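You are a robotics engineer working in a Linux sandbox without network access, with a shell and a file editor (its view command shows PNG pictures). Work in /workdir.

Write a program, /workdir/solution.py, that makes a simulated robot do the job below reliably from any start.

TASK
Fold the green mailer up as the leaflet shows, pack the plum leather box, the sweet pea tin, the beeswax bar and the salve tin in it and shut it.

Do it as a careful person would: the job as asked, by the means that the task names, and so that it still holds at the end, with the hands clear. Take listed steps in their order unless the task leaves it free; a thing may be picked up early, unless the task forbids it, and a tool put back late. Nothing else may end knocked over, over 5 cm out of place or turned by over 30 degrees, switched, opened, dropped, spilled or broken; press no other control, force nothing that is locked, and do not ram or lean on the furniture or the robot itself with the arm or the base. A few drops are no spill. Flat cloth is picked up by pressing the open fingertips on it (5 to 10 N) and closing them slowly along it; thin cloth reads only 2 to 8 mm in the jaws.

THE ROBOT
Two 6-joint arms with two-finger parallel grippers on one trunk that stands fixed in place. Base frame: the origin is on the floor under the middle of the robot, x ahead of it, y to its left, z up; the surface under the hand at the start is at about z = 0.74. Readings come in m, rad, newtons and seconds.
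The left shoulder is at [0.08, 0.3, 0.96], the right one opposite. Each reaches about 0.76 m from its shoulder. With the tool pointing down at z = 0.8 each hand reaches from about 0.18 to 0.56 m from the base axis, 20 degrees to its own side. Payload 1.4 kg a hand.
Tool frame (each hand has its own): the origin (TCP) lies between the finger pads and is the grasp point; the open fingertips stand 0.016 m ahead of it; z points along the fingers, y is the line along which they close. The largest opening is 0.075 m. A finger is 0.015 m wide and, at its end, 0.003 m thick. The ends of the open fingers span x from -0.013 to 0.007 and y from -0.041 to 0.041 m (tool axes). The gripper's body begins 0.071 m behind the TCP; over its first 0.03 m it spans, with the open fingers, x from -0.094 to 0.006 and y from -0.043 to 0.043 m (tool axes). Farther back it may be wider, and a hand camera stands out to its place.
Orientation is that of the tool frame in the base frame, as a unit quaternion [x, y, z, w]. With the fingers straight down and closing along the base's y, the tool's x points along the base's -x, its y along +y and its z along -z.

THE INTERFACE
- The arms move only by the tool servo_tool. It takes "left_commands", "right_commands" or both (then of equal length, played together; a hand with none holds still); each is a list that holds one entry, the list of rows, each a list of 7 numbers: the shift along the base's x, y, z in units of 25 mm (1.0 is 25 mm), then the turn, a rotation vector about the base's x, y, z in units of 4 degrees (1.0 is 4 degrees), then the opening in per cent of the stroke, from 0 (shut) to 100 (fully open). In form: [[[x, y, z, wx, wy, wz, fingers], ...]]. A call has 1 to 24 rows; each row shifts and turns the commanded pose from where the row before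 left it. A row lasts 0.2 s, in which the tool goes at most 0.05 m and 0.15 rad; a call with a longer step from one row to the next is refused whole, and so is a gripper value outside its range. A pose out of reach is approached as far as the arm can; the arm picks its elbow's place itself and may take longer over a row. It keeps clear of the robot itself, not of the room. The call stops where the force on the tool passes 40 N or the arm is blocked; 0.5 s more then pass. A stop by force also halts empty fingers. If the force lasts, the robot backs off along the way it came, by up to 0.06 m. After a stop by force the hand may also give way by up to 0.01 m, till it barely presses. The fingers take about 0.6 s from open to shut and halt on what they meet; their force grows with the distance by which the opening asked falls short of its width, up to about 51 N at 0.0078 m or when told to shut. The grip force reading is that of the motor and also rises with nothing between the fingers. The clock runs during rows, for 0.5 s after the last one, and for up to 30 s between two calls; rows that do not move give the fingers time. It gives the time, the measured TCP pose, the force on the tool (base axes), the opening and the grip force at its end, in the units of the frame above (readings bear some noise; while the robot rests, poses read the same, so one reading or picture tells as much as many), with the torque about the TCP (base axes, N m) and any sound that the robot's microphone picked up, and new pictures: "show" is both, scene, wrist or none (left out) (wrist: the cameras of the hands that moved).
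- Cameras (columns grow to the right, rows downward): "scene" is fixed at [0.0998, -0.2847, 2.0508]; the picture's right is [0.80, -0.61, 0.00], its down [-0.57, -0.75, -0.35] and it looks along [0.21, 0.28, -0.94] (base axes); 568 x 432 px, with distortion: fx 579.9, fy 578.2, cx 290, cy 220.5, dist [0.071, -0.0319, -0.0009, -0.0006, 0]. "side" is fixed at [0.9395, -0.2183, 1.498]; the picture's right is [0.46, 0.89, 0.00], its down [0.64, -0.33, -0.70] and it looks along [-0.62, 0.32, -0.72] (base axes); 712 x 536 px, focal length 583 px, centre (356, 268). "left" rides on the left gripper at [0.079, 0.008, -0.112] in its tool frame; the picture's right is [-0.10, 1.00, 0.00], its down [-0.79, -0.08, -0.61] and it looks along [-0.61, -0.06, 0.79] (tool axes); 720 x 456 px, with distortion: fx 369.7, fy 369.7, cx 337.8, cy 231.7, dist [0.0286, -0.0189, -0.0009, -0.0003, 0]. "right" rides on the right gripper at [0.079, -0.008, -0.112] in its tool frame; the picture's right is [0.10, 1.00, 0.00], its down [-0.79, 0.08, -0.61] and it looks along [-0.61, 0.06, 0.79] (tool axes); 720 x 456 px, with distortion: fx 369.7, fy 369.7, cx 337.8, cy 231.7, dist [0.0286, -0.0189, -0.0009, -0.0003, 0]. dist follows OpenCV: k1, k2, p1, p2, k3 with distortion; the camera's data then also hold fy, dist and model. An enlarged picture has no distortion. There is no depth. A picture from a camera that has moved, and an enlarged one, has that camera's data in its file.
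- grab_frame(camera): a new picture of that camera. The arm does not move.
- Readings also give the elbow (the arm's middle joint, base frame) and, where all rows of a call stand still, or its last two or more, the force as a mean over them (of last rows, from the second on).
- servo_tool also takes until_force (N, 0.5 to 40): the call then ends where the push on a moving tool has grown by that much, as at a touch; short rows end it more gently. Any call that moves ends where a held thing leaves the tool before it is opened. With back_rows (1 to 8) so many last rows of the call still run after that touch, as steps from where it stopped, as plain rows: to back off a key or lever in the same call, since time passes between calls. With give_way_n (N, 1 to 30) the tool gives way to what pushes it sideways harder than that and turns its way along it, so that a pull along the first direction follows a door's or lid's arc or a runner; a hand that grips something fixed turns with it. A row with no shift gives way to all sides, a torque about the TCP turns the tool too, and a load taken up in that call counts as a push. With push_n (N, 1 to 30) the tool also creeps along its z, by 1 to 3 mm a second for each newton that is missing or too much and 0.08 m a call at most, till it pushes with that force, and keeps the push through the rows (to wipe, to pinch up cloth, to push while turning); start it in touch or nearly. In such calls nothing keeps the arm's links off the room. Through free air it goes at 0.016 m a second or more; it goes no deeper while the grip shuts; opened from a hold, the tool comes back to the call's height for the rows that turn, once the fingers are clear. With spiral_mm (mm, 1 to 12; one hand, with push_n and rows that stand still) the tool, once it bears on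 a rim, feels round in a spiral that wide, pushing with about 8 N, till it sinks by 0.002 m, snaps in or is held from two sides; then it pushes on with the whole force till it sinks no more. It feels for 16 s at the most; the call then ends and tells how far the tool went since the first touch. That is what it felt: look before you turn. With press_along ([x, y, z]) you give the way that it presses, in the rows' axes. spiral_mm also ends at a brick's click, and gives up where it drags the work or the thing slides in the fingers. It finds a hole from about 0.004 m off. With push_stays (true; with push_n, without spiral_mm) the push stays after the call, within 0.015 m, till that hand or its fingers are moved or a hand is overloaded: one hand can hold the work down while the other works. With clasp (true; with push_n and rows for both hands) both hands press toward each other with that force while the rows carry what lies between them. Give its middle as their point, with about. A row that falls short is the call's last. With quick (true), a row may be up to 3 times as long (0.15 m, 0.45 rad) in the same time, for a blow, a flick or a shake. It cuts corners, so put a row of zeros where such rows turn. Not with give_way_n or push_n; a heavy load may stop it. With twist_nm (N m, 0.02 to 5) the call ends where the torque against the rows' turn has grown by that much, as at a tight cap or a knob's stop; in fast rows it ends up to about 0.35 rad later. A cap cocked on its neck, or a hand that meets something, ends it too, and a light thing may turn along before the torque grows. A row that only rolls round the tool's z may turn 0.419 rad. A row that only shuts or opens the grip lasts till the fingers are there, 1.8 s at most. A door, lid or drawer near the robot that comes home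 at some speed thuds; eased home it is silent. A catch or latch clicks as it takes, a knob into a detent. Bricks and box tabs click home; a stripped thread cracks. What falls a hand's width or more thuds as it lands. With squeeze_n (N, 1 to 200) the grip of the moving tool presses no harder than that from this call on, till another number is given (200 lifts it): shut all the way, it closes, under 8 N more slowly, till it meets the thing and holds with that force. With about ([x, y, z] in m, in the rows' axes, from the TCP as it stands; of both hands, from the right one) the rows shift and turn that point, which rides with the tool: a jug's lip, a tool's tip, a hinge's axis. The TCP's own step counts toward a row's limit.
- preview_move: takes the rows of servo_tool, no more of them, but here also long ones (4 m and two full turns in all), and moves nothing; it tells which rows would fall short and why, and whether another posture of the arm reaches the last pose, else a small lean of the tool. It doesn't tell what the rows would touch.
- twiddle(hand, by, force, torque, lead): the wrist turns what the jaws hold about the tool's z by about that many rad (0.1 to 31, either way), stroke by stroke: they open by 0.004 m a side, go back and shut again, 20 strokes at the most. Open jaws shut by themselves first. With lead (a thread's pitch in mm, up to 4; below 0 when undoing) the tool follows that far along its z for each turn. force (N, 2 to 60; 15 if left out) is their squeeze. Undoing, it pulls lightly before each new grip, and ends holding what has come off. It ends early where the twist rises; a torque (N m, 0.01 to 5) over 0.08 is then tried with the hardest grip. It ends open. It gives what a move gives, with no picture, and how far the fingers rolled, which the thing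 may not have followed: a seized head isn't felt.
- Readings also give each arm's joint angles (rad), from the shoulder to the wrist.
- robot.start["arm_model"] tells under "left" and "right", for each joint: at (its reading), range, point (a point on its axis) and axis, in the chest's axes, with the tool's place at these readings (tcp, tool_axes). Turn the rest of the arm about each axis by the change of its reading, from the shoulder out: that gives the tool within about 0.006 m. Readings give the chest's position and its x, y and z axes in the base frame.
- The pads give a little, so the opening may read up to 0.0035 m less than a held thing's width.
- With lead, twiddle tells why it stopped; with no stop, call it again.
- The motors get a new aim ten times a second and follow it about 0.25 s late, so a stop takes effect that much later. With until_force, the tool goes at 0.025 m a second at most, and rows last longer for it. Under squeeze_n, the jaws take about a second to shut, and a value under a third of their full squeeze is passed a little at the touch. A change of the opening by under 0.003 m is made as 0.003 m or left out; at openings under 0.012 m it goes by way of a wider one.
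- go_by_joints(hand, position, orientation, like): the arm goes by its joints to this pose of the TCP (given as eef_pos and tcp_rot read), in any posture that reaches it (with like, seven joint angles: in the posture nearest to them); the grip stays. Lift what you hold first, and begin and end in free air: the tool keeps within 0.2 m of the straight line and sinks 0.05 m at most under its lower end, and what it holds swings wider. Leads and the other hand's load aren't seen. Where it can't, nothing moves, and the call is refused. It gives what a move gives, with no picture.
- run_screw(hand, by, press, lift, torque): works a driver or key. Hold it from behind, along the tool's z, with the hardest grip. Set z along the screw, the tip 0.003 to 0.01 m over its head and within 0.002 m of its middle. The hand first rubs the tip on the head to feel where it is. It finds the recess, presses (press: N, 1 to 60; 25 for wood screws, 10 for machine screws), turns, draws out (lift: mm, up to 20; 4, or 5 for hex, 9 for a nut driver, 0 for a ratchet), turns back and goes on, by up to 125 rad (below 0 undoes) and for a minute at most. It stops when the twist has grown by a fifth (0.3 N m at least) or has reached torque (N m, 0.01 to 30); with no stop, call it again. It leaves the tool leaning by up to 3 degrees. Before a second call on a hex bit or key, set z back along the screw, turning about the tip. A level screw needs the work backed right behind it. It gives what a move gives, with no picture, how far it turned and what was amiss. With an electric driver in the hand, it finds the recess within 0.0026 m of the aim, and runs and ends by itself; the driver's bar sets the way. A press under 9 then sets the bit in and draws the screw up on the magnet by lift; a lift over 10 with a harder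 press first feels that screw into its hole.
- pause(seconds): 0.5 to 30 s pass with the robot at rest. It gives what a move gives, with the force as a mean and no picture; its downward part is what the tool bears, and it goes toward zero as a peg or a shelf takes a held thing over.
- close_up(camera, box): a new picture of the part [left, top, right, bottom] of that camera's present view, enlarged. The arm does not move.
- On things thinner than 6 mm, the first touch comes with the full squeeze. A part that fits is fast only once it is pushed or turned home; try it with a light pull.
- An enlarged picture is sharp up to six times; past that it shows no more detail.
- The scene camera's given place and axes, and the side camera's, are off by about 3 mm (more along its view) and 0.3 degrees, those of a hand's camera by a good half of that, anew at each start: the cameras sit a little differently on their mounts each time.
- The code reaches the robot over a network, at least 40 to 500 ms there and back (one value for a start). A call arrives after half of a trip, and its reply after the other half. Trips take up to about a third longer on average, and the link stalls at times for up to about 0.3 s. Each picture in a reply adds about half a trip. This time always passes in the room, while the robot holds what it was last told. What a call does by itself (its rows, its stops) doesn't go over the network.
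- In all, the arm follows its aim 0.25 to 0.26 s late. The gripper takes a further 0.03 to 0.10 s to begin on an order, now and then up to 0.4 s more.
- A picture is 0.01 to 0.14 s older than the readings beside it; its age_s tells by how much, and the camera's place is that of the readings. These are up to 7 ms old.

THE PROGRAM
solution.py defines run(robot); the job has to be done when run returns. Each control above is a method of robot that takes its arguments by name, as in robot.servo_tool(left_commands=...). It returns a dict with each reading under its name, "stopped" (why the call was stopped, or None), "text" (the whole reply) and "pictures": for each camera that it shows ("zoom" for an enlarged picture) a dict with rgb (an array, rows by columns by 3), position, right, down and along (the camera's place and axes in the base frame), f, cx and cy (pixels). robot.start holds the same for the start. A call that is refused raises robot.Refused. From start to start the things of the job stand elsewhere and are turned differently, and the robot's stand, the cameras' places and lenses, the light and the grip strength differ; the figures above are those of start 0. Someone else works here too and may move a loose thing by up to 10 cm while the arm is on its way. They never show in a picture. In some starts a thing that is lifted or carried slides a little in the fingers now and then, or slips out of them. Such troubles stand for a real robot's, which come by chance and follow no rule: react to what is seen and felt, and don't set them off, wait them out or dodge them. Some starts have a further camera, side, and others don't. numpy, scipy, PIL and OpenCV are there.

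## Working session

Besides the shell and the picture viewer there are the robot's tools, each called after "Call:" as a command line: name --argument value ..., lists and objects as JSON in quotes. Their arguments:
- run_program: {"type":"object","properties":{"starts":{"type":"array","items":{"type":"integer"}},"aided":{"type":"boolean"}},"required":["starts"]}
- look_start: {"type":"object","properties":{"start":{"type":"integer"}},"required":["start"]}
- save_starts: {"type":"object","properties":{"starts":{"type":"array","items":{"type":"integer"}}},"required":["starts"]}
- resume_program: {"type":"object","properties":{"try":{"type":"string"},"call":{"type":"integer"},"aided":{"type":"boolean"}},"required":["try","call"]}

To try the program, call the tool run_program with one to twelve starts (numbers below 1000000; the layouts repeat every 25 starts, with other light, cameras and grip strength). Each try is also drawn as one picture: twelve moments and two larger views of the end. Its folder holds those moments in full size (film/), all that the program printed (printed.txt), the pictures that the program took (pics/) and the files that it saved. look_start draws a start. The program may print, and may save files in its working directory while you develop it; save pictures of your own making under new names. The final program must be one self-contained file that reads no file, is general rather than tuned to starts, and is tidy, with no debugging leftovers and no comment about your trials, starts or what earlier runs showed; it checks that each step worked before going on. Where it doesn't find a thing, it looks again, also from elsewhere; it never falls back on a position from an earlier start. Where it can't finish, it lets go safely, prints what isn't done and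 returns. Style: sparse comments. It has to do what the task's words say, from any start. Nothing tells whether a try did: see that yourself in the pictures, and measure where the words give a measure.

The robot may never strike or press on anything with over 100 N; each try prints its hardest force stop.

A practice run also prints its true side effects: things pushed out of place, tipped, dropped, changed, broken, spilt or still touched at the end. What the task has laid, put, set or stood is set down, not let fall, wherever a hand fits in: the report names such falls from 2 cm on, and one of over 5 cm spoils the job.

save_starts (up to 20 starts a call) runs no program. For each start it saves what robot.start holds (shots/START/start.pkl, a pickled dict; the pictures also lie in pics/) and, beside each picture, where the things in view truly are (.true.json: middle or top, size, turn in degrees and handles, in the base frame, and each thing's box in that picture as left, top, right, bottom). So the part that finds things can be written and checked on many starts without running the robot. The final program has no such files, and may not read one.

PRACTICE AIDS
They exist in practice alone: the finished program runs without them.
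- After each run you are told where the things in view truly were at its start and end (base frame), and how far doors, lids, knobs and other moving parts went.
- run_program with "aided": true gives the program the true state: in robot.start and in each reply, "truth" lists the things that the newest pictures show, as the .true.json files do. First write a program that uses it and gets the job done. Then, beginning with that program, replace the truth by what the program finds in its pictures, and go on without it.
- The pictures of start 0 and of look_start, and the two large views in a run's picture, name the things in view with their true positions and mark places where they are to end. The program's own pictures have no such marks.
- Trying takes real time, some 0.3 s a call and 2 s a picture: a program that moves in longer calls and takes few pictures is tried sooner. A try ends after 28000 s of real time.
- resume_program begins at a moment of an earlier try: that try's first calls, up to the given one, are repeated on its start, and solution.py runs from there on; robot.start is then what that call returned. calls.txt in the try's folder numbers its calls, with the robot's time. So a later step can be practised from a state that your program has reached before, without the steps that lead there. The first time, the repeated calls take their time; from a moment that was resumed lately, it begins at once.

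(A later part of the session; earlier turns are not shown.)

```bash
cd /workdir; cat src/a_core.py src/b_model.py
```

```text
from contextlib import suppress
from itertools import product

import cv2
import numpy as np
from scipy.spatial.transform import Rotation as Rot

HANDS = ('left', 'right')
SIDE = {'left': 1, 'right': -1}
OTHER = {'left': 'right', 'right': 'left'}
EX, EY, EZ = np.eye(3)
TABLE_Z = 0.74
rad, deg = np.radians, np.degrees


class Failure(Exception):
    pass


class Stopped(Failure):
    pass


def mm(*values):
    return np.array(values, float) / 1000


def unit(v):
    return np.asarray(v, float) / np.linalg.norm(v)


def rot(axis, angle):
    return cv2.Rodrigues(np.asarray(axis, float) * float(angle))[0]


def rotvec(R):
    return Rot.from_matrix(R).as_rotvec()


def pose(R=np.eye(3), p=(0, 0, 0)):
    T = np.zeros(np.broadcast_shapes(np.shape(R)[:-2], np.shape(p)[:-1]) + (4, 4))
    T[..., :3, :3], T[..., :3, 3], T[..., 3, 3] = R, p, 1
    return T


def inv(T):
    return pose(T[:3, :3].T, -T[:3, :3].T @ T[:3, 3])


def apply(T, X):
    return np.asarray(X, float) @ T[:3, :3].T + T[:3, 3]


def hinge(point, axis, angle):
    R = rot(axis, angle)
    return pose(R, point - R @ point)


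def shifted(T, by):
    return pose(p=by) @ T


def between(A, B, t):
    turn = rotvec(B[:3, :3] @ A[:3, :3].T)
    return pose(rot(turn, t) @ A[:3, :3], A[:3, 3] + t * (B[:3, 3] - A[:3, 3]))


def distance(A, B):
    return np.linalg.norm(A[:3, 3] - B[:3, 3]), np.linalg.norm(rotvec(A[:3, :3] @ B[:3, :3].T))


def heading(T):
    return np.arctan2(T[1, 0], T[0, 0])


def steps(first, last, size):
    return np.linspace(first, last, max(2, int(np.ceil(abs(last - first) / size)) + 1))


Q_MIN = np.array([-2.583, -1.536, 0.035, -1.536, 0.035, -2.059])
Q_MAX = np.array([3.019, 2.059, 3.054, 1.536, 3.107, 2.059])
STIFFNESS = np.array([80, 80, 80, 10, 10, 10.0])
UPPER_ARM, FOREARM = 0.264, np.hypot(0.245, 0.06)
DOWN = np.diag([-1.0, 1.0, -1.0])
TIP = mm(0, 0, 16)
STROKE = 0.075


def joint_frames(hand, q):
    """Tool pose, and a point and the axis of each joint."""
    s = SIDE[hand]
    q0, q1, q2, q3, q4, q5 = np.moveaxis(q, -1, 0)[..., None]
    ahead = np.cos(q0) * EX - s * np.sin(q0) * EY
    across = np.cos(q0) * EY + s * np.sin(q0) * EX

    def slanted(angle):
        return np.sin(angle) * ahead + np.cos(angle) * EZ

    foot = 0 * ahead + (0.06, 0.3 * s, 0.96)
    shoulder = foot + 0.02 * ahead
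    elbow = shoulder + UPPER_ARM * slanted(q1)
    top = elbow + 0.245 * slanted(q1 + q2) + 0.06 * slanted(q1 + q2 - np.pi / 2)
    down, forward = slanted(q1 + q2 + q3), slanted(q1 + q2 + q3 - np.pi / 2)
    wrist = top + 0.074 * down
    z, side = np.sin(q4) * down - s * np.cos(q4) * across, np.sin(q4) * across + s * np.cos(q4) * down
    x, y = -np.cos(q5) * forward - s * np.sin(q5) * side, np.cos(q5) * side - s * np.sin(q5) * forward
    return (pose(np.stack([x, y, z], -1), wrist + 0.044 * x + 0.1663 * z),
            np.stack([foot, shoulder, elbow, top, wrist, wrist], -2),
            np.stack([0 * ahead - s * EZ, across, across, across, s * forward, -s * z], -2))


def give(hand, q, push):
    """How far the soft joints' aims must lead for the fingertips to exert this force."""
    T, points, axes = joint_frames(hand, q)
    tip = T[..., None, :3, :] @ (*TIP, 1)
    return np.cross(axes, tip - points) @ np.asarray(push, float) / STIFFNESS


def solve_joints(hand, T):
    """Elbow-up joint angles for tool poses; the elbow's angle is negative where the arm is too short."""
    s = SIDE[hand]
    x, y, z = np.moveaxis(T[..., :3, :] @ (-0.044, 0, -0.1663, 1) - (0.06, 0.3 * s, 0.96), -1, 0)
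    yaw = np.arctan2(y, x)
    R = T[..., :3, :3] @ DOWN
    cos, sin = np.cos(yaw)[..., None], np.sin(yaw)[..., None]
    ahead, across = cos * R[..., 0, :] + sin * R[..., 1, :], cos * R[..., 1, :] - sin * R[..., 0, :]
    pitch = np.arctan2(ahead[..., 2], R[..., 2, 2])
    lean = -np.arcsin(np.clip(across[..., 2], -1, 1))
    roll = np.arctan2(across[..., 0], across[..., 1])
    u, v = np.hypot(x, y) - 0.02 + 0.074 * np.sin(pitch), z + 0.074 * np.cos(pitch)
    c = (u * u + v * v - UPPER_ARM ** 2 - FOREARM ** 2) / (2 * UPPER_ARM * FOREARM)
    bend = np.arccos(np.clip(c, -1, 1))
    shoulder = np.arctan2(u, v) - np.arctan2(FOREARM * np.sin(bend), UPPER_ARM + FOREARM * np.cos(bend))
    elbow = np.where(c > 1, -c, bend + np.arctan2(0.06, 0.245))
    return np.stack([-s * yaw, shoulder, elbow, pitch + np.pi - shoulder - elbow, np.pi / 2 + s * lean, s * roll], -1)


def joint_room(q):
    return np.minimum(np.minimum(q - Q_MIN, Q_MAX - q).min(-1), q[..., 2] - 0.5)


# The blank, in its own frame: origin under the middle of the floor, x toward the lid, y to the left.
CARD = 0.0028


class Panel:
    def __init__(self, parent, point, axis, outline, holes=()):
        self.parent, self.axis, self.point = parent, np.array(axis, float), mm(*point, 500 * CARD)
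        self.rings = [np.array(ring, float) / 1000 for ring in (outline, *holes)]
        self.length = np.ptp(self.rings[0] @ self.axis[:2])
        hull = cv2.convexHull(np.array(outline, np.float32))[:, 0] / 1000
        sides = np.roll(hull, -1, 0) - hull
        self.walls = np.c_[sides[:, 1], -sides[:, 0]] / np.linalg.norm(sides, axis=1)[:, None]
        self.limits = (self.walls * hull).sum(1)
        spots, normals = [], []
        for k, ring in enumerate(self.rings):
            ahead = np.roll(ring, -1, 0)
            sense = np.sign((ring[:, 0] * ahead[:, 1] - ring[:, 1] * ahead[:, 0]).sum()) * (-1 if k else 1)
            for a, b in zip(ring, ahead):
                n = int(round(np.linalg.norm(b - a) / 0.005))
                for t in (np.arange(n) + 0.5) / max(n, 1):
                    spots.append([*(a + t * (b - a)), 0])
                    normals.append(sense * unit([b[1] - a[1], a[0] - b[0], 0]))
        self.spots, self.normals = np.array(spots), np.array(normals)

    def beyond(self, flat):
        return (self.walls @ flat.T - self.limits[:, None]).max(0)


def make_panels():
    def both(half):
        return half + [(x, -y) for x, y in half[::-1]]

    def wide(half):
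        return half + [(-x, y) for x, y in half[::-1]]

    slots = [[(a * 21.5, b * 98.8), (a * 49, b * 98.8), (a * 49, b * 104), (a * 21.5, b * 104)]
             for a in (1, -1) for b in (1, -1)]
    panels = {
        'floor': Panel(None, (0, 0), EZ, both([(-66.5, 108.2), (66.5, 108.2)]), slots),
        'front': Panel('floor', (-66.5, 0), EY, both(
            [(-123.3, 2), (-124.8, 5.6), (-128.4, 9.5), (-134, 11.3), (-134, 105), (-66.5, 105)])),
        'back': Panel('floor', (66.5, 0), -EY, both([(66.5, 105), (134.2, 105)])),
        'lid': Panel('back', (134.2, 0), -EY, both([(134.2, 97.5), (263.5, 97.5)])),
        'tuck': Panel('lid', (263.5, 0), -EY, both(
            [(263.5, 91.8), (302, 91.8), (311, 90.3), (317.7, 86.5), (323.3, 78.8), (325, 70)]))}
    ear = [(70, 104.8), (70, 162.5), (73.5, 166.6), (116, 166.6), (129, 142.5), (131.3, 104.8)]
    for hand, s in SIDE.items():
        for name, parent, at, outline in (
                ('front ear', 'front', 104.8, [(-x, y) for x, y in ear]),
                ('back ear', 'back', 104.8, ear),
                ('outer', 'floor', 108.2, wide([(68, 108.2), (68, 176.3)])),
                ('top', hand + ' outer', 176.3, wide([(64, 176.3), (64, 183.1)])),
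                ('inner', hand + ' top', 183.1, wide([(62.8, 183.1), (60.5, 248.3)])),
                ('wing', 'lid', 96, [(137, 96), (139, 106.5), (143, 115), (151, 126), (162.3, 136.3),
                                     (191.8, 155.2), (235.8, 155.2), (257.6, 96)])):
            panels[f'{hand} {name}'] = Panel(parent, (0, s * at), s * EX, [(x, s * y) for x, y in outline])
    for name, panel in panels.items():
        outside = (panel.spots + 0.0007 * panel.normals)[:, :2]
        panel.cut = np.all([other.beyond(outside) > 0 for other in panels.values() if other is not panel], 0)
        panel.chain = [] if panel.parent is None else panels[panel.parent].chain + [name]
    return panels


PANELS = make_panels()
FOLDS = [name for name in PANELS if name != 'floor']


def panel_poses(M, angles):
    """Pose of each panel, from the floor's pose and the fold angles in degrees."""
    poses = {'floor': M}
    for name in FOLDS:
        panel = PANELS[name]
        poses[name] = poses[panel.parent] @ hinge(panel.point, panel.axis, rad(angles.get(name, 0)))
    return poses


def first_hit(eye, targets, poses, skip=None):
    """How far along each ray (1 at its target) the first panel lies."""
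    nearest = np.full(len(targets), np.inf)
    for name, T in poses.items():
        if name != skip:
            start = (eye - T[:3, 3]) @ T[:3, :3]
            rays = (targets - eye) @ T[:3, :3]
            t = (np.clip(start[2], 0, CARD) - start[2]) / (rays[:, 2] + 1e-12)
            hit = (t > 0) & (PANELS[name].beyond(start[:2] + t[:, None] * rays[:, :2]) < 0)
            nearest[hit] = np.minimum(nearest[hit], t[hit])
    return nearest
```

```bash
cd /workdir; cat src/g_work.py
```

```text
def facing(z, x):
    z = unit(z)
    x = unit(x - z * (z @ x))
    return np.c_[x, np.cross(z, x), z]


def by_tip(R, point, tip=TIP):
    return pose(R, point - R @ tip)


def upright(most):
    return ORIENTATIONS[-ORIENTATIONS[:, 2, 2] > np.cos(rad(most))]


def crease(fold, angle):
    """About the torque that bends a crease on."""
    return PANELS[fold].length * (0.75 + angle / 400)


def rest_after(angle):
    return 0.58 * (angle - 12)


DIRECTIONS = np.array([unit(d) for d in product((-1, -0.4, 0, 0.4, 1), repeat=3) if max(map(abs, d)) == 1])
HOLD, CLAMP, SQUEEZE, SPAN = 20, 14, 28, 0.07
STEPWISE = False
SIDES = {hand: [f'{hand} {name}' for name in ('outer', 'top', 'inner')] for hand in HANDS}
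HOLDING = np.array([rot(EZ, rad(turn)) @ DOWN @ rot(EY, rad(lean)) for turn in range(0, 360, 30) for lean in (-12, 0, 12, 24)])
PARKED = {hand: Aim(pose(facing(-EZ, np.array([-0.5, s, 0])), (0.31, 0.3 * s, 0.93)), 0.04) for hand, s in SIDE.items()}


class Plan:
    """A stroke of one hand from a free entry on, with the pose in which the other hand holds the mailer down."""

    def __init__(self, cost, hand, entry, path, hold=None):
        self.cost, self.hand, self.entry, self.path, self.hold = cost, hand, entry, path, hold


class Key:
    """A moment of a stroke across a crease. The fingertip's place and its push are given outward and up."""

    def __init__(self, state, tip, tilt, gap, push):
        self.state, self.tip, self.tilt, self.gap, self.push = state, np.array(tip), tilt, gap, push


def best_plan(plans, what, good=10):
    found = []
    for plan in filter(None, plans):
        found.append(plan)
        if plan.cost < good:
            break
    if not found:
        raise Failure(f'no hand can get at the {what}')
    return min(found, key=lambda plan: plan.cost)


class Hands(Sight):
    """Travel through free space, and holding the mailer down."""

    holding, depth = None, 0

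    def space(self, changes=None, without=()):
        panels = {name: T for name, T in self.belief.poses(changes).items() if name not in without}
        return Space(panels, self.fixtures + list(self.things.values()))

    def grips(self, hand):
        return self.holding == hand and self.arms[hand].aim.gap < 0.005

    def room(self, hand, changes=None, without=(), alone=False):
        """The space of a working hand, beside the other one where that grips a wall or is to be parked."""
        other, space = OTHER[hand], self.space(changes, without)
        aim = self.arms[other].aim if self.grips(other) else PARKED[other] if alone else None
        return space.beside(other, aim.T, aim.gap, aim.push) if aim else space

    def ways(self, goals):
        """Clear ways for the hands, taken in the order given, or None."""
        now, ways, alone = {hand: arm.aim for hand, arm in self.arms.items()}, {}, self.space()
        for hand, goal in goals.items():
            other, gap = now[OTHER[hand]], goal.gap
            space = alone.beside(OTHER[hand], other.T, other.gap, other.push)
            if space.cost(hand, goal.T[None], gap)[0] > alone.cost(hand, goal.T[None], gap)[0] + TIGHT:
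                return None
            way = route(hand, now[hand].T, goal.T, {now[hand].gap, gap}, space)
            if not way:
                return None
            ways[hand] = [Aim(T, goal.gap if k > len(way) // 3 else now[hand].gap) for k, T in enumerate(way)] + [goal]
            now[hand] = goal
        return ways

    def together(self, ways):
        balls = []
        for hand, way in ways.items():
            at = spread(self.arms[hand].aim, way, 0.045, 0.135)[1]
            balls.append(body(hand, solve_joints(hand, np.array([at(t).T for t in np.arange(1, 20) / 20])), STROKE, COARSE))
        return apart(*balls).min() > ARM_MARGIN

    def arrange(self, goals, last=False):
        """Bring the hands to these aims through free space."""
        goals = {hand: goal for hand, goal in goals.items()
                 if max(*distance(self.arms[hand].aim.T, goal.T), abs(self.arms[hand].aim.gap - goal.gap)) > 1e-4}
        if not goals:
            return
        if self.holding in goals:
            self.let_go()
        ways = self.ways(goals) or len(goals) > 1 and self.ways(dict(reversed(goals.items())))
        if not ways:
            if last:
                raise Failure('there is no clear way for the hands')
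            self.arrange(PARKED, True)
            return self.arrange(goals, True)
        for batch in [ways] if len(ways) > 1 and self.together(ways) else [dict([way]) for way in ways.items()]:
            self.move(batch, 0.045, 0.135)

    def way_off(self, hand, T, gap, space):
        """The nearest free pose to which a hand gets straight from where it touches."""
        lengths = np.arange(0.007, 0.08, 0.007)
        poses = pose(p=DIRECTIONS[:, None] * lengths[:, None]) @ T
        near = space.cost(hand, poses[:, 1], gap, 0.009)
        poses = poses[np.argsort(near)[:30]]
        cost = space.cost(hand, poses.reshape(-1, 4, 4), gap, 0.009).reshape(poses.shape[:2])
        total = np.cumsum(cost, 1) / 4 + 6 * cost + 400 * lengths + 3 * (poses[:, -1:, :3, 3] - T[:3, 3]) @ T[:3, 2] / lengths[-1]
        return poses[:, 2:].reshape(-1, 4, 4)[total[:, 2:].argmin()]

    def holder(self, hand, names, spaces, points, pushes):
        """The best pose in which an open hand holds the mailer down against these pushes, its lack of room and its drawbacks."""
        M, poses = self.belief.M, self.belief.poses()
        grid = np.array([(x, y, CARD) for x in np.arange(-0.05, 0.26, 0.025) for y in np.arange(-0.224, 0.23, 0.032)])
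        T = M @ by_tip(HOLDING[None], grid[:, None]).reshape(-1, 4, 4)
        if self.holding == hand:
            T = np.r_[T, [self.arms[hand].aim.T]]
        for jaw in (1, -1):
            tips = T[:, :3] @ (0, jaw * SPAN / 2, TIP[2], 1)
            T = T[np.min([PANELS[name].beyond(apply(inv(poses[name]), tips)[:, :2]) for name in names], 0) < -0.009]
        twist = np.abs(np.cross(T[:, None, :3, 3] - points, pushes)[..., 2]).max(1)
        wish = (twist / 0.12) ** 2 + (deg(np.arccos(-T[:, 2, 2])) / 8) ** 2 + 4 * np.any(T != self.arms[hand].aim.T, (1, 2))
        strokes = np.stack([pose(p=0.03 * EZ) @ T] + [T] * len(spaces), 1)
        best, worst = choose(hand, strokes, [Station(spaces[0], SPAN)] + [Station(space, SPAN, -HOLD * EZ) for space in spaces], wish)
        return T[best], worst, wish[best]

    def held(self, cost, hand, entry, path, states, supports=('floor',)):
        """The plan for a stroke through these states with a hold by the other hand, or None."""
        if self.grips(OTHER[hand]):
            return Plan(cost, hand, entry, path)
        spaces = [self.space(state).beside(hand, aim.T, aim.gap, aim.push) for state, aim in zip(states, path)]
        points, pushes = np.array([apply(aim.T, TIP) for aim in path]), np.array([aim.push for aim in path])
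        hold, tight, drawback = self.holder(OTHER[hand], supports, spaces, points, pushes)
        log('   plan', hand, round(cost), round(tight), round(drawback, 1), (apply(inv(self.belief.M), hold[:3, 3]) * 1000).round())
        return Plan(cost + tight + drawback, hand, entry, path, hold) if tight < TIGHT else None

    def begin(self, plan, force=HOLD):
        """Go to the plan's entry, hold the mailer down, look from close by and move the plan to where the mailer is seen."""
        other, before, goals = OTHER[plan.hand], self.belief.M, {plan.hand: plan.entry}
        if plan.hold is None:
            if not self.grips(other):
                goals = {other: PARKED[other], **goals}
        elif self.holding != other or np.any(plan.hold != self.arms[other].aim.T):
            goals[other] = Aim(shifted(plan.hold, 0.03 * EZ), SPAN)
        self.arrange(goals)
        if plan.hold is not None and self.holding != other:
            self.arrange({other: Aim(shifted(plan.hold, 0.03 * EZ), SPAN)})
            self.move({other: [Aim(shifted(plan.hold, 0.009 * EZ))]}, 0.012)
            self.touch({other: [Aim(plan.hold), Aim(plan.hold, SPAN, -2 * EZ, 3), Aim(plan.hold, SPAN, -force * EZ)]})
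            self.holding = other
        self.look([plan.hand])
        change = self.belief.M @ inv(before)
        return [Aim(change @ aim.T, aim.gap, change[:3, :3] @ aim.push) for aim in plan.path]

    def touch(self, paths):
        """A slow move into contact; a force stop at the first touch is no harm."""
        try:
            self.move(paths, 0.003)
        except Stopped:
            self.move(paths, 0.002)

    def let_go(self):
        hand = self.holding
        if hand:
            T, gripped, self.holding = self.arms[hand].aim.T, self.grips(hand), None
            if gripped:
                self.move({hand: [Aim(T, push=-EZ / 2)]})
                self.move({hand: [Aim(T, min(self.arms[hand].gap + 0.024, STROKE))]}, squeeze_n=200)
                self.move({hand: [Aim(shifted(T, -self.depth * T[:3, 2]))]}, 0.015)
            else:
                self.move({hand: [Aim(T, push=-2 * EZ), Aim(shifted(T, 0.005 * EZ), rows=1.5), Aim(shifted(T, 0.03 * EZ))]}, 0.02)

    def creased(self, state):
        for fold, angle in state.items():
            self.belief.set(fold, max(self.belief[fold][0], rad(rest_after(angle))), rad(4 + angle / 25))


class Work(Hands):
    """The strokes that fold the card."""

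    def edge_keys(self, fold, name, spot, way, finger, angles, force, depth, tilt, gap, bend=()):
        """Keys that push a panel's edge up; force, depth, tilt and gap are tables over the angle."""
        keys, start, sunk = [], angles[0], None
        for angle in angles:
            state = {fold: angle, **{other: max(self.belief.angles[other], min(angle / 2, 6)) for other in bend}}
            edge = apply(panel_poses(np.eye(4), {**self.belief.angles, **state})[name], spot)
            u, z, sunk = edge @ way, edge[2], min(edge[2], 0.015) if sunk is None else sunk
            push, deep, lean, wide = (np.interp(angle, *table) for table in (force, depth, tilt, gap))
            need = crease(fold, angle) * min((angle - start) / (12 + start), 1)
            lift = max((need - push * z) / max(u - PANELS[fold].point @ way, 0.01), -0.3 * push)
            deep, lean = max(deep / 1000, sunk), rad(lean)
            u += (finger < 0) * (0.003 + 0.107 * deep) - deep * np.sin(lean)
            keys.append(Key(state, (u, max(z - deep * np.cos(lean), 0)), deg(lean), wide / 1000, (-push, lift)))
        return keys

    def plan_across(self, hand, way, finger, keys, places, leans, touched, supports=('floor',)):
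        """The best stroke through the keys by the outer (1) or the inner (-1) finger.

        Places along the crease and pairs of first and last sideways leans come with what each costs."""
        M, first = self.belief.M, keys[0]
        out, along = M[:3, :3] @ way, M[:3, :3] @ np.cross(EZ, way)
        keys = [Key(first.state, first.tip + offset, first.tilt, first.gap, (0, 0)) for offset in ((0.011, 0.035), (0.011, 0))] + keys
        shares = np.clip((np.array([max(key.state.values()) + sum(key.state.values()) for key in keys]) - 50) / 90, 0, 1)
        strokes, wish = [], []
        for (place, dislike), sign, (start, end, strain) in product(places, (1, -1), leans):
            strokes.append([])
            wish.append(dislike + strain)
            for key, share in zip(keys, shares):
                lean = start + share * (end - start)
                R = rot(along, rad(key.tilt)) @ rot(out, rad(lean)) @ facing(-EZ, sign * along)
                tip = TIP + (0.006 * np.clip(-sign * lean / 4, -1, 1) * (1 - share), finger * sign * key.gap / 2, 0)
                strokes[-1].append(by_tip(R, M[:3, 3] + key.tip[0] * out + place * along + key.tip[1] * EZ, tip))
        pushes = [key.push[0] * out + key.push[1] * EZ for key in keys]
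        stations = [Station(self.room(hand, key.state, touched * (k > 1)), key.gap, push) for k, (key, push) in enumerate(zip(keys, pushes))]
        best, worst = choose(hand, np.array(strokes), stations, wish)
        log('   across', hand, round(worst), round(wish[best], 1), str(list(product(places, (1, -1), leans))[best]).replace('np.float64', ''))
        if worst < TIGHT:
            entry, *path = (Aim(T, key.gap, push) for T, key, push in zip(strokes[best], keys, pushes))
            return self.held(worst + wish[best], hand, entry, path, [key.state for key in keys[1:]], supports)

    def meet(self, plan, force=HOLD):
        """Set a finger against the edge; returns the rest of the stroke, moved to where the edge was felt."""
        hand, (beside, edge, *arc) = plan.hand, self.begin(plan, force)
        out = unit(beside.T[:3, 3] - edge.T[:3, 3])
        down = -2 * EZ * (apply(beside.T, TIP)[2] < TABLE_Z + 0.006)
        self.move({hand: [Aim(shifted(beside.T, 0.008 * EZ))]}, 0.012)
        self.settle([hand], 0.004)
        self.touch({hand: [Aim(beside.T, push=down)]})
        if not down.any():
            return [edge, *arc]
        self.move({hand: [Aim(edge.T, push=0.75 * down), Aim(edge.T, push=edge.push + down / 2)]}, 0.005)
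        miss = self.arms[hand].T[:3, 3] - edge.T[:3, 3]
        log('   miss', (miss @ self.belief.M[:3, :3] * 1000).round(1))
        if abs(miss @ out) < 0.011:
            return [Aim(shifted(aim.T, miss), aim.gap, aim.push) for aim in arc]

    def leave(self, hand, out):
        T = self.arms[hand].aim.T
        self.move({hand: [Aim(shifted(T, d * out + h * EZ)) for d, h in ((0.003, 0), (0.014, 0.012), (0.014, 0.03))]}, 0.015)

    def plan_pry(self, hand, wall):
        ear, way = f'{hand} {wall} ear', SIDE[hand] * EY
        keys = self.edge_keys(ear, ear, 0.1666 * way, way, 1, steps(0, 44, 9), ((0, 44), (5, 4.4)), ([0], [0]), ([0], [5]), ([0], [50]))
        places = [(SIDE[hand] * PANELS[wall].axis[1] * x, 0) for x in mm(88, 96, 104)]
        return self.plan_across(hand, way, 1, keys, places, [(a, a, (a / 3) ** 2) for a in range(-12, 13, 4)], [ear], ('floor', wall))

    def pry(self, plan):
        """Lift a flat panel by the friction of a finger pad against its edge."""
        arc = self.meet(plan)
        if arc:
            self.move({plan.hand: arc}, 0.009)
            self.report()
        self.leave(plan.hand, SIDE[plan.hand] * self.belief.M[:3, 1])

    def plan_grip(self, hand):
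        """A grip on the front wall, from its present slant to upright."""
        M, s, now = self.belief.M, SIDE[hand], self.belief.angles['front']
        axis, angles = (PANELS['front'].point, EY), steps(max(now, min(now + 25, 62)), 91, 12)
        strokes, wish = [], []
        for y, lean in product((45, 60, 75), (8, 16, 24)):
            upright = by_tip(rot(EX, -s * rad(lean)) @ facing(-EZ, s * EY), mm(-66.5, s * y, 41))
            arc = [hinge(*axis, rad(a - 90)) @ upright for a in angles]
            first = by_tip(arc[0][:3, :3], apply(hinge(*axis, rad(now - 90)) @ upright, TIP))
            strokes.append(M @ [shifted(first, -0.05 * first[:3, 2]), first, *arc])
            wish.append(((y - 60) / 10) ** 2 + ((lean - 16) / 5) ** 2)
        stations = [Station(self.room(hand, None, without, True), 0.04) for without in ([], ['front'])]
        stations += [Station(self.space({'front': a}, ['front']), 0, -CLAMP * EZ * (a > 90)) for a in angles]
        best, worst = choose(hand, np.array(strokes), stations, wish)
        log('   grip', hand, round(worst), best)
        if worst < TIGHT:
            entry, first, *arc = strokes[best]
            return Plan(worst, hand, Aim(entry, 0.04), [Aim(first, 0.04)] + [Aim(T, 0, -3 * EZ) for T in arc])

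    def grip_front(self, plan):
        """Grip the front wall and stand it upright; this hand then holds the mailer."""
        hand, (first, shut, *arc) = plan.hand, self.begin(plan)
        self.move({hand: [Aim(shifted(first.T, -0.03 * first.T[:3, 2]))]}, 0.012)
        self.settle([hand], 0.004)
        self.move({hand: [first]}, 0.012)
        self.move({hand: [Aim(first.T, 0.018), Aim(shut.T, 0, -EZ, 3)]}, rest=2, squeeze_n=40)
        self.let_go()
        self.move({hand: arc + [Aim(arc[-1].T, 0, -CLAMP * EZ)]}, 0.008, 0.06)
        self.holding, self.depth = hand, 0.045
        self.belief.set('front', rad(90), rad(3))

    def plan_flap(self, hand):
        outer, top, inner = SIDES[hand]
        way = SIDE[hand] * EY
        keys = self.edge_keys(outer, inner, 0.2483 * way, way, 1, (0, 4, 9, 16, 24, 33, 44, 56), ((10, 35, 60), (4.5, 2.8, 1.5)),
                              ((24, 56), (0, 12)), ([0], [5]), ([0], [30]), (top, inner))
        leans = [(-SIDE[hand] * a, -SIDE[hand] * b, (a / 3) ** 2 + ((b - a) / 12) ** 2) for a in range(-4, 13, 4) for b in range(-8, 33, 8)]
        return self.plan_across(hand, way, 1, keys, [(x, 0) for x in mm(-16, -8, 0, 8, 16)], leans, SIDES[hand])

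    def plan_side(self, hand):
        outer, top, inner = SIDES[hand]
        way = SIDE[hand] * EY
        keys = self.edge_keys(outer, inner, 0.2483 * way, way, -1, steps(self.belief.angles[outer], 80, 12), ((35, 60), (2, 1.2)),
                              ([0], [24]), ([0], [11]), ([0], [52]), (top, inner))
        for roll, radius, tilt in ((25, 41, 11), (50, 40, 11), (75, 39, 11), (100, 38, 11), (125, 41, 8), (150, 45, 4), (168, 48, 0)):
            state = {outer: 90, top: roll / 2, inner: roll / 2}
            frame = panel_poses(np.eye(4), state)[inner]
            tip = apply(frame, (0.1831 + radius / 1000) * way)
            u, push = tip @ way + 0.003 * (roll < 90), 3.3 * frame[:3, 2]
            gap = np.interp(roll, (75, 125), (0.052, 0.111 - u))
            keys.append(Key(state, (u, tip[2]), tilt, gap, (min(push @ way, 0), push[2])))
        places = [(x, 0) for x in mm(-16, -8, 0, 8, 16)]
        leans = [(-SIDE[hand] * a, -SIDE[hand] * b, ((b - a) / 12) ** 2 + (b / 12) ** 2) for a in range(0, 33, 8) for b in range(-8, 41, 8)]
        return self.plan_across(hand, way, -1, keys, places, leans, [outer, top, inner, f'{hand} front ear', f'{hand} back ear'])

    def roll_side(self, plan):
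        """Pry a side up, roll its inner wall over and squeeze it home; this hand then grips the side."""
        hand, arc = plan.hand, self.meet(plan)
        out = SIDE[hand] * self.belief.M[:3, 1]
        if not arc:
            return self.leave(hand, out)
        if STEPWISE:
            for k in range(0, len(arc), 2):
                self.move({hand: arc[k:k + 2]}, 0.012)
                self.report()
        else:
            self.move({hand: arc}, 0.012)
        last = arc[-1]
        self.move({hand: [Aim(shifted(last.T, (last.gap / 2 - 0.006) * out), 0, -2 * EZ, 3)]}, rest=3, squeeze_n=35)
        self.let_go()
        self.holding, self.depth = hand, 0.07
        self.move({hand: [Aim(self.arms[hand].aim.T, 0, -CLAMP * EZ)]})
        for name in ('outer', 'top', 'inner'):
            self.belief.set(f'{hand} {name}', rad(90), rad(3))
        return True

    def plan_hoist(self, hand, wall, angle):
        M, s, angles = self.belief.M, SIDE[hand], steps(self.belief.angles[wall], angle, 12)
        turns = np.array([hinge(PANELS[wall].point, PANELS[wall].axis, rad(a)) for a in angles])
        options = list(product((1, -1), range(-8, 49, 8)))
        grips = [by_tip(rot(EX, -s * rad(lean)) @ facing(-EZ, x * EY), mm(-100 * PANELS[wall].axis[1], s * (133 - lean / 6), 3.3 + 0.1 * abs(lean)))
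                 for x, lean in options]
        strokes = np.array([M @ turns[0] @ np.concatenate([[shifted(T, 0.04 * EZ)], inv(turns[0]) @ turns @ T]) for T in grips])
        stations = [Station(self.room(hand, alone=True), STROKE)]
        stations += [Station(self.room(hand, {wall: a}, [f'{hand} {wall} ear'], True), 0.064) for a in angles]
        best, worst = choose(hand, strokes, stations, [(lean / 12) ** 2 for _, lean in options])
        log('   hoist', hand, wall, angle, round(worst), options[best])
        if worst < TIGHT:
            entry, *path = strokes[best]
            return Plan(worst, hand, Aim(entry, STROKE), [Aim(T, STROKE, -1.3 * EZ) for T in path])

    def hoist(self, plan):
        """Start a wall's fold by taking its raised ear by both edges and turning it; returns the way it went."""
        hand, (grip, *arc) = plan.hand, self.begin(plan)
        self.move({hand: [Aim(shifted(grip.T, 0.022 * EZ))]}, 0.012)
        self.settle([hand], 0.003)
        self.move({hand: [Aim(shifted(grip.T, 0.007 * EZ))]}, 0.008)
        self.touch({hand: [Aim(grip.T, push=-EZ)]})
        self.move({hand: [Aim(grip.T, 0, -EZ)]}, rest=2, squeeze_n=SQUEEZE)
        self.holding, self.depth = hand, 0.058
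        if self.arms[hand].gap < 0.05:
            return self.let_go()
        self.move({hand: [Aim(aim.T, 0, aim.push) for aim in arc]}, 0.01, 0.08)
        self.report()
        return arc

    def behind(self, hand, names, spot, frame):
        """Puts the shut fingers, however they are turned, against the panels' outer face with their tips at the spot."""
        centres, radii, jaws = FINE[hand]
        near = (jaws != 0) & (centres[:, 2] > -0.03)
        centres, radii = centres[near] - TIP, radii[near]

        def place(R):
            X = centres @ R.transpose(0, 2, 1) @ frame[:3, :3]
            flat = (X[..., :2] + spot[:2]).reshape(-1, 2)
            over = np.min([PANELS[name].beyond(flat) for name in names], 0).reshape(X.shape[:2]) < 0.003
            sink = np.where(over, X[..., 2] + radii, 0).max(1)
            points = apply(frame, spot) - sink[:, None] * frame[:3, 2]
            return by_tip(R, points), (sink / 0.003) ** 2 + 8 * (1 + R[:, 2, 2]) ** 2 + 4 * (1 - R[:, :, 2] @ frame[:3, 2])

        return place

    def plan_push(self, hand, names, spots, states, supports=('floor',)):
        frames = [self.belief.poses(state)[names[0]] for state in states]
        spots, stations, other = np.broadcast_to(spots, (len(states), 3)), [], OTHER[hand]
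        for k, (state, frame, spot) in enumerate(zip(states, frames, spots)):
            a, b = max(k - 1, 0), max(k, 1)
            work = sum(crease(fold, state[fold]) * rad(states[b][fold] - states[a][fold]) for fold in state)
            push = min(k, 1) * work / np.linalg.norm(apply(frames[b], spot) - apply(frames[a], spot)) * frame[:3, 2]
            stations.append(Station(self.room(hand, state), 0, push, self.behind(hand, names, spot, frame)))
        path, worst = steer(hand, stations)
        for again in (True, False):
            if worst > TIGHT:
                log('   steer', hand, worst)
                return None
            aims = [Aim(T, 0, station.push) for T, station in zip(path, stations)]
            plan = self.held(worst, hand, None, aims, states, supports)
            if plan:
                space = self.room(hand) if plan.hold is None else self.space().beside(other, plan.hold, SPAN, -HOLD * EZ)
                plan.entry, plan.states = Aim(self.way_off(hand, path[0], 0, space), 0), states
                return plan
            if again:
                points, pushes = np.array([T[:3, 3] for T in path]), np.array([station.push for station in stations])
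                guess = [station.space.beside(hand, by_tip(facing(f[:3, 2] * 0.3 - EZ - 0.7 * SIDE[hand] * EY, -EX), p), 0)
                         for station, f, p in zip(stations, frames, points)]
                hold = self.holder(other, supports, guess, points, pushes)[0]
                for station in stations:
                    station.space = station.space.beside(other, hold, SPAN, -HOLD * EZ)
                path, worst = steer(hand, stations)

    def push(self, plan, press=0.0):
        """Fold through the plan's states with shut fingertips."""
        hand, path = plan.hand, self.begin(plan)
        self.move({hand: path[:1]}, 0.008)
        if STEPWISE:
            for k in range(1, len(path), 2):
                self.move({hand: path[k:k + 2]}, 0.014)
                self.report()
        else:
            self.move({hand: path[1:]}, 0.014)
        last = path[-1]
        if press:
            self.move({hand: [Aim(last.T, 0, last.push + press * unit(last.push))]}, rest=1)
        self.report()
        self.creased(plan.states[-1])
        rests, other = self.belief.angles, self.arms[OTHER[hand]].aim
        back = [aim.T for aim, state in zip(path, plan.states) if any(state[fold] > rests[fold] - 25 for fold in state)]
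        off = self.way_off(hand, back[0], 0, self.space().beside(OTHER[hand], other.T, other.gap, other.push))
        self.move({hand: [Aim(T) for T in back[::-1] + [off]]}, 0.025)
```

```bash
cd /workdir; cat src/c_space.py src/e_motion.py
```

```text
def finger_balls():
    """Rows of x, y (outward from the pad), z and radius in mm."""
    balls = []
    for z, r, n in ((14.5, 1.5, 3), (8, 2, 3), (0, 2.4, 4), (-10, 3, 5), (-22, 5, 5), (-36, 8, 5), (-52, 11, 5), (-64, 12, 5)):
        slant = max(-94, -6 - (16 - z) * 88 / 73)
        for t in np.linspace(0, 1, n):
            thick = max(min(r, 3), r * (1 - 0.4 * t))
            balls.append((6 - r + t * (slant + 1.5 * thick - 6 + r), thick, z, thick))
    return balls


def tool_balls(hand, finger, rail):
    """Centres, radii and the jaw that carries each."""
    eye = np.array([90, 8 * SIDE[hand], -122])
    balls = [(x, jaw * y, z, r, jaw) for x, y, z, r in finger for jaw in (1, -1)]
    balls += [(*ball, 0) for ball in rail]
    balls += [(-44, 0, -115, 32, 0), (-44, 0, -140, 33, 0), (-44, 0, -170, 42, 0), (*eye, 20, 0)]
    balls += [(*(eye * (t, t, 1)), 10, 0) for t in (0, 0.22, 0.44, 0.66)]
    balls = np.array(balls, float)
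    return balls[:, :3] / 1000, balls[:, 3] / 1000, balls[:, 4]


FINE = {hand: tool_balls(hand, finger_balls(),
                         [(x, y, -86, 15) for x in (-79, -56, -32, -9) for y in (-28, 0, 28)]
                         + [(x, y, -78, 7) for x in (-87, -1) for y in (-36, 36)]) for hand in HANDS}
COARSE = {hand: tool_balls(hand, [(-3, 2, 4, 13), (-17, 5, -22, 24), (-14, 10, -55, 25), (-48, 9, -50, 24), (-81, 11, -64, 19)],
                           [(x, y, -85, 28) for x in (-74, -14) for y in (-23, 23)]) for hand in HANDS}
LINK_RADII = mm(41, 42, 41, 35, 35, 35, 52, 52, 46, 38, 38, 38)


def body(hand, q, gap, model):
    """Centres and radii of balls that cover the hand and the arm, for several sets of joint angles."""
    centres, radii, jaws = model[hand]
    centres = centres + np.outer(jaws * gap / 2, EY)
    T, points, axes = joint_frames(hand, np.reshape(q, (-1, 6)))
    _, shoulder, elbow, top, wrist, _ = points.transpose(1, 0, 2)
    knee = elbow + (top - elbow) * 0.29 + np.cross(top - elbow, axes[:, 1]) * 0.175
    links = [wrist + 0.063 * SIDE[hand] * axes[:, 4], (wrist + top) / 2] + [top + t * (knee - top) for t in (0, 0.24, 0.48, 0.72, 1)]
    links += [(knee + elbow) / 2] + [elbow + t * (shoulder - elbow) for t in (0, 0.25, 0.5, 0.75)]
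    tool = centres @ T[:, :3, :3].transpose(0, 2, 1) + T[:, None, :3, 3]
    return np.concatenate([tool, np.stack(links, 1)], 1), np.r_[radii, LINK_RADII]


def box_distance(X, T, half):
    beyond = np.abs(apply(inv(T), X)) - half
    return np.linalg.norm(np.maximum(beyond, 0), axis=-1) + np.minimum(beyond.max(-1), 0)


STAND = [(pose(p=(0.025, 0, 0.82)), mm(135, 440, 30)), (pose(p=(-0.1, 0, 1.2)), mm(40, 40, 400))]
MARGINS = np.r_[np.clip(0.14 * np.linalg.norm(FINE['left'][0] - TIP, axis=1) - 0.003, -0.002, 0.014), np.full(len(LINK_RADII), 0.016)]
ARM_MARGIN, STAND_MARGIN = 0.024, 0.016
TIGHT = 60


def stand_room(X, radii):
    return np.min([(box_distance(X[:, :-3], *box) - radii[:-3]).min(1) for box in STAND], 0)


def apart(left, right):
    (X, a), (Y, b) = left, right
    return (np.linalg.norm(X[:, :, None] - Y[:, None], axis=-1) - a[:, None] - b).min((1, 2))


def overlap(X, radii, others):
    flat, (centres, sizes) = X.reshape(-1, 3).astype(np.float32), (np.float32(part) for part in others)
    room = np.sqrt(np.abs((flat ** 2).sum(1) + (centres ** 2).sum(1)[:, None] - 2 * centres @ flat.T)) - sizes[:, None]
    return (radii - room.min(0).reshape(X.shape[:2])).max(1)


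class Space:
    """What a hand keeps clear of: the table, panels, boxes, the robot's stand and the other arm.

    The arms keep apart both where they are and where their aims lead, as the robot's own check asks."""

    def __init__(self, panels, boxes=(), arm=None, lead=None):
        self.panels, self.boxes, self.arm, self.lead = panels, list(boxes), arm, lead

    def beside(self, hand, T, gap, push=(0, 0, 0)):
        q = solve_joints(hand, T)
        arm, lead = ((X[0], radii) for X, radii in (body(hand, a, gap, COARSE) for a in (q, q + give(hand, q, push))))
        return Space(self.panels, self.boxes, arm, lead)

    def room(self, X, reach):
        room = X[:, 2] - TABLE_Z
        for T, half in self.boxes:
            near = np.flatnonzero(X[:, 2] < T[2, 3] + np.abs(T[2, :3]) @ half + reach)
            room[near] = np.minimum(room[near], box_distance(X[near], T, half))
        for name, T in self.panels.items():
            off = np.abs(X @ T[:3, 2] - T[:3, 3] @ T[:3, 2] - CARD / 2) - CARD / 2
            near = np.flatnonzero(off < reach)
            flat = (X[near] - T[:3, 3]) @ T[:3, :2]
            beyond = PANELS[name].beyond(flat)
            room[near] = np.minimum(room[near], np.hypot(np.maximum(beyond, 0), np.maximum(off[near], 0)))
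        return room

    def cost(self, hand, T, gap, extra=0.0, push=(0, 0, 0)):
        """Roughly the square, in mm, of how much room is missing at each tool pose; over TIGHT is too little."""
        q = solve_joints(hand, T)
        cost = (np.maximum(0.16 - joint_room(q), 0) * 75) ** 2
        live = np.flatnonzero(cost < 400)
        cost[cost >= 400] = 1e4
        if not len(live):
            return cost
        places = [(q[live], self.arm)]
        if np.any(push) or self.arm and np.any(self.arm[0] != self.lead[0]):
            lead = q[live] + give(hand, q[live], push)
            cost[live] += (np.maximum(0.06 - joint_room(lead), 0) * 100) ** 2
            places.append((lead, self.lead))
        lack = np.zeros(len(live))
        for angles, other in places:
            X, radii = body(hand, angles, gap, COARSE)
            lack = np.maximum(lack, STAND_MARGIN - stand_room(X, radii))
            if other:
                lack = np.maximum(lack, overlap(X, radii, other) + ARM_MARGIN + extra)
        cost[live] += (800 * lack) ** 2
        live = live[cost[live] < 400]
        X, radii = body(hand, q[live], gap, FINE)
        reach = np.tile(radii + MARGINS + extra, len(live))
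        lack = 1000 * np.maximum(reach - self.room(X.reshape(-1, 3), reach), 0).reshape(X.shape[:2])
        cost[live] += 0.7 * lack.max(1, initial=0) ** 2 + 0.15 * (lack ** 2).sum(1)
        return cost


def orientations():
    k = np.arange(190) + 0.5
    tilt, bearing = np.arccos(1 - 1.1 * k / len(k)), k * np.pi * (3 - 5 ** 0.5)
    leans = Rot.from_rotvec(np.c_[np.cos(bearing), np.sin(bearing), 0 * k] * tilt[:, None]).as_matrix()
    return np.array([lean @ rot(EZ, roll) @ DOWN for lean in leans for roll in rad(np.arange(0, 360, 15))])


ORIENTATIONS = orientations()
JITTER = Rot.from_rotvec(np.r_[[[0, 0, 0]], np.random.default_rng(0).normal(0, rad(4), (120, 3))]).as_matrix()


class Station:
    """A moment of a stroke: place(R) gives the tool poses for orientations R, and what each costs."""

    def __init__(self, space, gap=0.0, push=(0, 0, 0), place=None):
        self.place, self.space, self.gap, self.push = place, space, gap, push


def steer(hand, stations):
    """Tool poses through the stations that keep the most room and turn little, and the worst cost among them."""
    options = [ORIENTATIONS] * len(stations)
    for _ in range(3):
        layers, total = [], None
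        for station, R in zip(stations, options):
            T, wish = station.place(R)
            T, wish = T[wish < 200], wish[wish < 200]
            cost = station.space.cost(hand, T, station.gap, push=station.push)
            keep = np.flatnonzero(cost < 400)
            if not len(keep):
                return None, np.inf
            T, cost, own = T[keep], cost[keep], (cost + wish)[keep]
            came = None
            if layers:
                agree = (T[:, :3, :3].reshape(-1, 9) @ layers[-1][0][:, :3, :3].reshape(-1, 9).T).astype(np.float32)
                turn = (3 - agree) * deg(1) ** 2
                through = total.astype(np.float32) + 0.02 * turn + 2 * np.maximum(turn - 22 ** 2, 0)
                came = through.argmin(1)
                own = own + through[np.arange(len(came)), came]
            layers.append((T, cost, came))
            total = own
        k, path, worst = total.argmin(), [], 0
        for T, cost, came in layers[::-1]:
            path.insert(0, T[k])
            worst = max(worst, cost[k])
            k = None if came is None else came[k]
        options = [JITTER @ T[:3, :3] for T in path]
    if max(distance(A, B)[1] for A, B in zip(path, path[1:])) > rad(30):
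        worst = max(worst, 2 * TIGHT)
    return path, worst


def choose(hand, strokes, stations, wish):
    """The best of several whole strokes (stroke, station, 4, 4), and its worst cost."""
    worst, total = np.zeros(len(strokes)), np.array(wish, float)
    for k, station in enumerate(stations):
        live = np.flatnonzero(worst < 400)
        cost = station.space.cost(hand, strokes[live, k], station.gap, push=station.push)
        worst[live] = np.maximum(worst[live], cost)
        total[live] += cost / len(stations)
    best = np.argmin(total + worst)
    return best, worst[best]


def joint_line(hand, A, B, step=0.02):
    a, b = solve_joints(hand, A), solve_joints(hand, B)
    shift, turn = distance(A, B)
    n = int(np.ceil(max(shift, 0.22 * turn, 0.2 * np.abs(a - b).max(), step) / step))
    return joint_frames(hand, a + np.arange(1, n + 1)[:, None] / n * (b - a))[0]


def route(hand, A, B, gaps, space):
    """A way between two tool poses that is clear for both openings of the jaws, as a list of poses, or None."""
    extra, random = 0.008, np.random.default_rng(1)
    cramped = {gap: 10 + 1.3 * space.cost(hand, np.array([A, B]), gap, extra) for gap in gaps}

    def clear(T):
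        fade = np.clip(1.3 - np.linalg.norm(T[:, None, :3, 3] - [A[:3, 3], B[:3, 3]], axis=2) / 0.03, 0, 1)
        return all(np.all(space.cost(hand, T, gap, extra) < np.maximum((fade * ends).max(1), 20)) for gap, ends in cramped.items())

    def leg(C, D):
        return all(clear(joint_line(hand, C, D, step)) for step in (0.04, 0.008))

    def exits(T):
        ways = (EZ, -T[:3, 2], unit(EZ + SIDE[hand] * EY), SIDE[hand] * EY, unit(EZ - EX))
        places = [shifted(T, length * way) for length in (0.04, 0.08, 0.13) for way in ways]
        return [T] + [C for C in places if clear(C[None]) and leg(T, C)]

    if leg(A, B):
        return list(joint_line(hand, A, B))
    starts, ends = exits(A), exits(B)
    ways = [(C, D) for C in starts for D in ends]
    ways.sort(key=lambda way: sum(distance(*pair)[0] for pair in zip((A, *way), (*way, B))))
    ways = ways[1:40]
    for k in range(150):
        C, D = starts[random.integers(len(starts))], ends[random.integers(len(ends))]
        via = between(C, D, random.uniform(0.2, 0.8))
        spread = 0.03 + 0.0008 * k
        via = pose(rot(random.normal(0, 4 * spread, 3), 1) @ via[:3, :3],
                   via[:3, 3] + spread * (random.normal(0, 1, 3) + EZ + SIDE[hand] * EY / 2))
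        if clear(via[None]):
            ways.append((C, via, D))
    for way in ways:
        if all(leg(C, D) for C, D in zip(way, way[1:])):
            return [T for C, D in zip((A, *way), (*way, B)) if C is not D for T in joint_line(hand, C, D)]
    return None


FLEX, BACKLASH = mm(1.3, 1.3, 1.3, 9, 14, 10), mm(2.7, 0.7, 0, 2.2, 1.8, 1.8)
FRICTION, FRICTION_RISE = mm(6.3, 9.5, 1, 9, 9, 9), mm(1.5, 1.6, 3.5, 6, 9, 6)
WRIST_LAG = np.array([0, 0, 0, 0.8, 0.8, 0.8])


def loads(hand, q, push):
    """Torque on each joint from the arm's weight and from the fingertips' push."""
    T, points, axes = joint_frames(hand, q)
    masses = ((1.4, points[1:3].mean(0), 2), (1.0, points[2:4].mean(0), 3), (0.45, points[4], 4), (0.9, apply(T, (-0.03, 0, -0.09)), 6))
    weight = sum(9.81 * mass * np.cross(centre - points, axes)[:, 2] * (np.arange(6) < joints) for mass, centre, joints in masses)
    return weight - give(hand, q, push) * STIFFNESS


def slack(load, way):
    """How far each link stands from where its motor reads."""
    return FLEX * load + BACKLASH * np.clip(4 * load - way * np.maximum(1 - np.abs(4 * load), 0), -1, 1)


class Aim:
    """A wanted true tool pose, with the jaws' opening and the force that the fingertips are to exert."""

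    def __init__(self, T, gap=None, push=(0, 0, 0), rows=0.01):
        self.T, self.gap, self.push, self.rows = T, gap, np.array(push, float), rows


class Arm:
    """Turns wanted poses into commands that allow for the joints' offsets, friction and softness."""

    def __init__(self, hand, reading, belief):
        self.hand, self.belief = hand, belief
        self.read(reading)
        self.restart(STROKE)

    def read(self, reading):
        self.q = np.delete(reading[self.hand + '_joint angles'], 2)
        self.gap = reading[self.hand + '_finger_gap']
        self.force = np.array(reading[self.hand + '_ft_force'])

    def restart(self, gap):
        self.way, self.trim, self.push = np.zeros(6), np.zeros(6), np.zeros(3)
        self.wanted, self.path = self.q, self.links
        self.sent, self.aim = joint_frames(self.hand, self.q)[0], Aim(self.T, gap)

    @property
    def links(self):
        return self.q + slack(loads(self.hand, self.q, self.push), self.way)

    @property
    def T(self):
        return self.belief.tool(self.hand, self.links)

    def command(self, aim):
        """The joint angles that are wanted, and those to be asked for."""
        q = self.belief.joints(self.hand, aim.T)
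        moved, load = q - self.path, loads(self.hand, q, aim.push)
        self.way = np.clip(self.way + moved / 0.002, -1, 1)
        self.trim = self.trim * np.exp(-np.abs(moved) / 0.03)
        self.path, self.wanted, self.aim, self.push = q, q - slack(load, self.way), aim, aim.push
        return q, self.wanted + self.way * (FRICTION + FRICTION_RISE * np.abs(load)) + self.trim + give(self.hand, q, aim.push)

    def correct(self):
        """Lean on each joint that has stuck short of its place."""
        miss = self.wanted - self.q
        off = np.abs(miss) > np.array([1.5, 1.5, 1.5, 3, 3, 8]) / 1000
        turned = off & (np.sign(miss) != self.way)
        self.trim = np.where(turned, 0, self.trim + off * np.clip(miss, -0.012, 0.012))
        self.way = np.where(off, np.sign(miss), self.way)

    def follow(self, aims):
        """The poses to ask for, with a lead for the wrist, which lags behind the other joints."""
        first = self.path
        path, asked = (np.array(part) for part in zip(*map(self.command, aims)))
        path = np.vstack([first, path, path[-1]])
        asked += WRIST_LAG * (path[2:] - path[:-2]) / 2
        return joint_frames(self.hand, np.clip(asked, Q_MIN + 0.01, Q_MAX - 0.01))[0]

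    def rows_to(self, T, gap, n):
        rows, self.sent = [row(self.sent, T, gap, n)] * n, T
        return rows


def row(A, B, gap, parts=1):
    shift, turn = (B[:3, 3] - A[:3, 3]) / 0.025, deg(rotvec(B[:3, :3] @ A[:3, :3].T)) / 4
    return [float(v) for v in (*shift / parts, *turn / parts, np.clip(100 * gap / STROKE, 0, 100))]


def spread(last, path, step, turn):
    """One aim a row along a list of aims, at an even pace."""
    aims = [last]
    for aim in path:
        aims.append(Aim(aim.T, aims[-1].gap if aim.gap is None else aim.gap, aim.push, aim.rows))
    lengths = [max(d / step, a / turn, np.linalg.norm(A.push - B.push) / 8, B.rows)
               for A, B in zip(aims, aims[1:]) for d, a in [distance(A.T, B.T)]]
    marks = np.r_[0, np.cumsum(lengths)]

    def at(share):
        k = min(np.searchsorted(marks, share * marks[-1] - 1e-9), len(lengths))
        A, B, t = aims[k - 1], aims[k], (share * marks[-1] - marks[k - 1]) / lengths[k - 1]
        return Aim(between(A.T, B.T, t), A.gap + t * (B.gap - A.gap), A.push + t * (B.push - A.push))

    return marks[-1], at


class Rig:
    def __init__(self, robot):
        self.robot, self.belief = robot, Belief()
        self.arms = {hand: Arm(hand, robot.start, self.belief) for hand in HANDS}

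    def call(self, control, **arguments):
        reply = getattr(self.robot, control)(**arguments)
        if 'left_joint angles' in reply:
            for arm in self.arms.values():
                arm.read(reply)
        return reply

    def move(self, paths, step=0.025, turn=0.11, rest=0, **options):
        """Take the hands together along their lists of aims."""
        saved = {hand: dict(vars(arm)) for hand, arm in self.arms.items()}
        paths = {hand: spread(self.arms[hand].aim, path, step, turn) for hand, path in paths.items()}
        count = int(np.ceil(max(length for length, _ in paths.values())))
        aims = {hand: [at(min(k / count, 1)) for k in range(1, count + rest + 2)] for hand, (_, at) in paths.items()}
        asked = {hand: self.arms[hand].follow(aims[hand]) for hand in paths}
        rows, sent = {hand: [] for hand in paths}, {hand: [] for hand in HANDS}
        for k in range(count + rest + 1):
            n = int(np.ceil(max(max(d / 0.049, a / 0.148, 1) for hand in paths for d, a in [distance(self.arms[hand].sent, asked[hand][k])])))
            for hand in paths:
                rows[hand] += self.arms[hand].rows_to(asked[hand][k], aims[hand][k].gap, n)
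            for hand, arm in self.arms.items():
                sent[hand] += [arm.sent] * n
        if not self.allowed({hand: np.array(poses) for hand, poses in sent.items()}, saved):
            for hand, arm in self.arms.items():
                vars(arm).update(saved[hand])
            raise Failure('the arms would come too near each other')
        for first in range(0, len(sent['left']), 24):
            reply = self.call('servo_tool', **{hand + '_commands': [r[first:first + 24]] for hand, r in rows.items()}, **options)
            if reply['stopped'] or 'out of reach' in reply['text']:
                for hand in paths:
                    self.realign(hand, reply['stopped'])
                raise Stopped(f"a hand was held up ({reply['stopped'] or 'out of reach'})")

    def allowed(self, sent, saved):
        """Where the way is tight, ask the robot whether it would follow it."""
        balls = {hand: body(hand, solve_joints(hand, poses), self.arms[hand].aim.gap, COARSE) for hand, poses in sent.items()}
        room = apart(*balls.values())
        for X, radii in balls.values():
            room = np.minimum(room, stand_room(X, radii))
        tight = [k for k in np.argsort(room)[:8] if room[k] < 0.012]
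        if not tight:
            return True
        rows = {}
        for hand, poses in sent.items():
            picked = [saved[hand]['sent'], *poses[sorted({*tight, *range(0, max(tight), len(poses) // 15 + 1)})]]
            rows[hand + '_commands'] = [[row(A, B, self.arms[hand].aim.gap) for A, B in zip(picked, picked[1:])]]
        return 'fall short' not in self.call('preview_move', **rows)['text']

    def realign(self, hand, stopped):
        arm = self.arms[hand]
        T = joint_frames(hand, arm.q)[0]
        if not stopped:
            with suppress(self.robot.Refused):
                self.call('go_by_joints', hand=hand, position=T[:3, 3].tolist(),
                          orientation=Rot.from_matrix(T[:3, :3]).as_quat().tolist())
        arm.restart(arm.aim.gap)
        arm.sent = T

    def settle(self, hands, within=0.002, tries=2):
        for _ in range(tries):
            late = [hand for hand in hands if distance(self.arms[hand].T, self.arms[hand].aim.T)[0] > within]
            if not late:
                return
            for hand in late:
                self.arms[hand].correct()
            self.move({hand: [self.arms[hand].aim] for hand in late})
```

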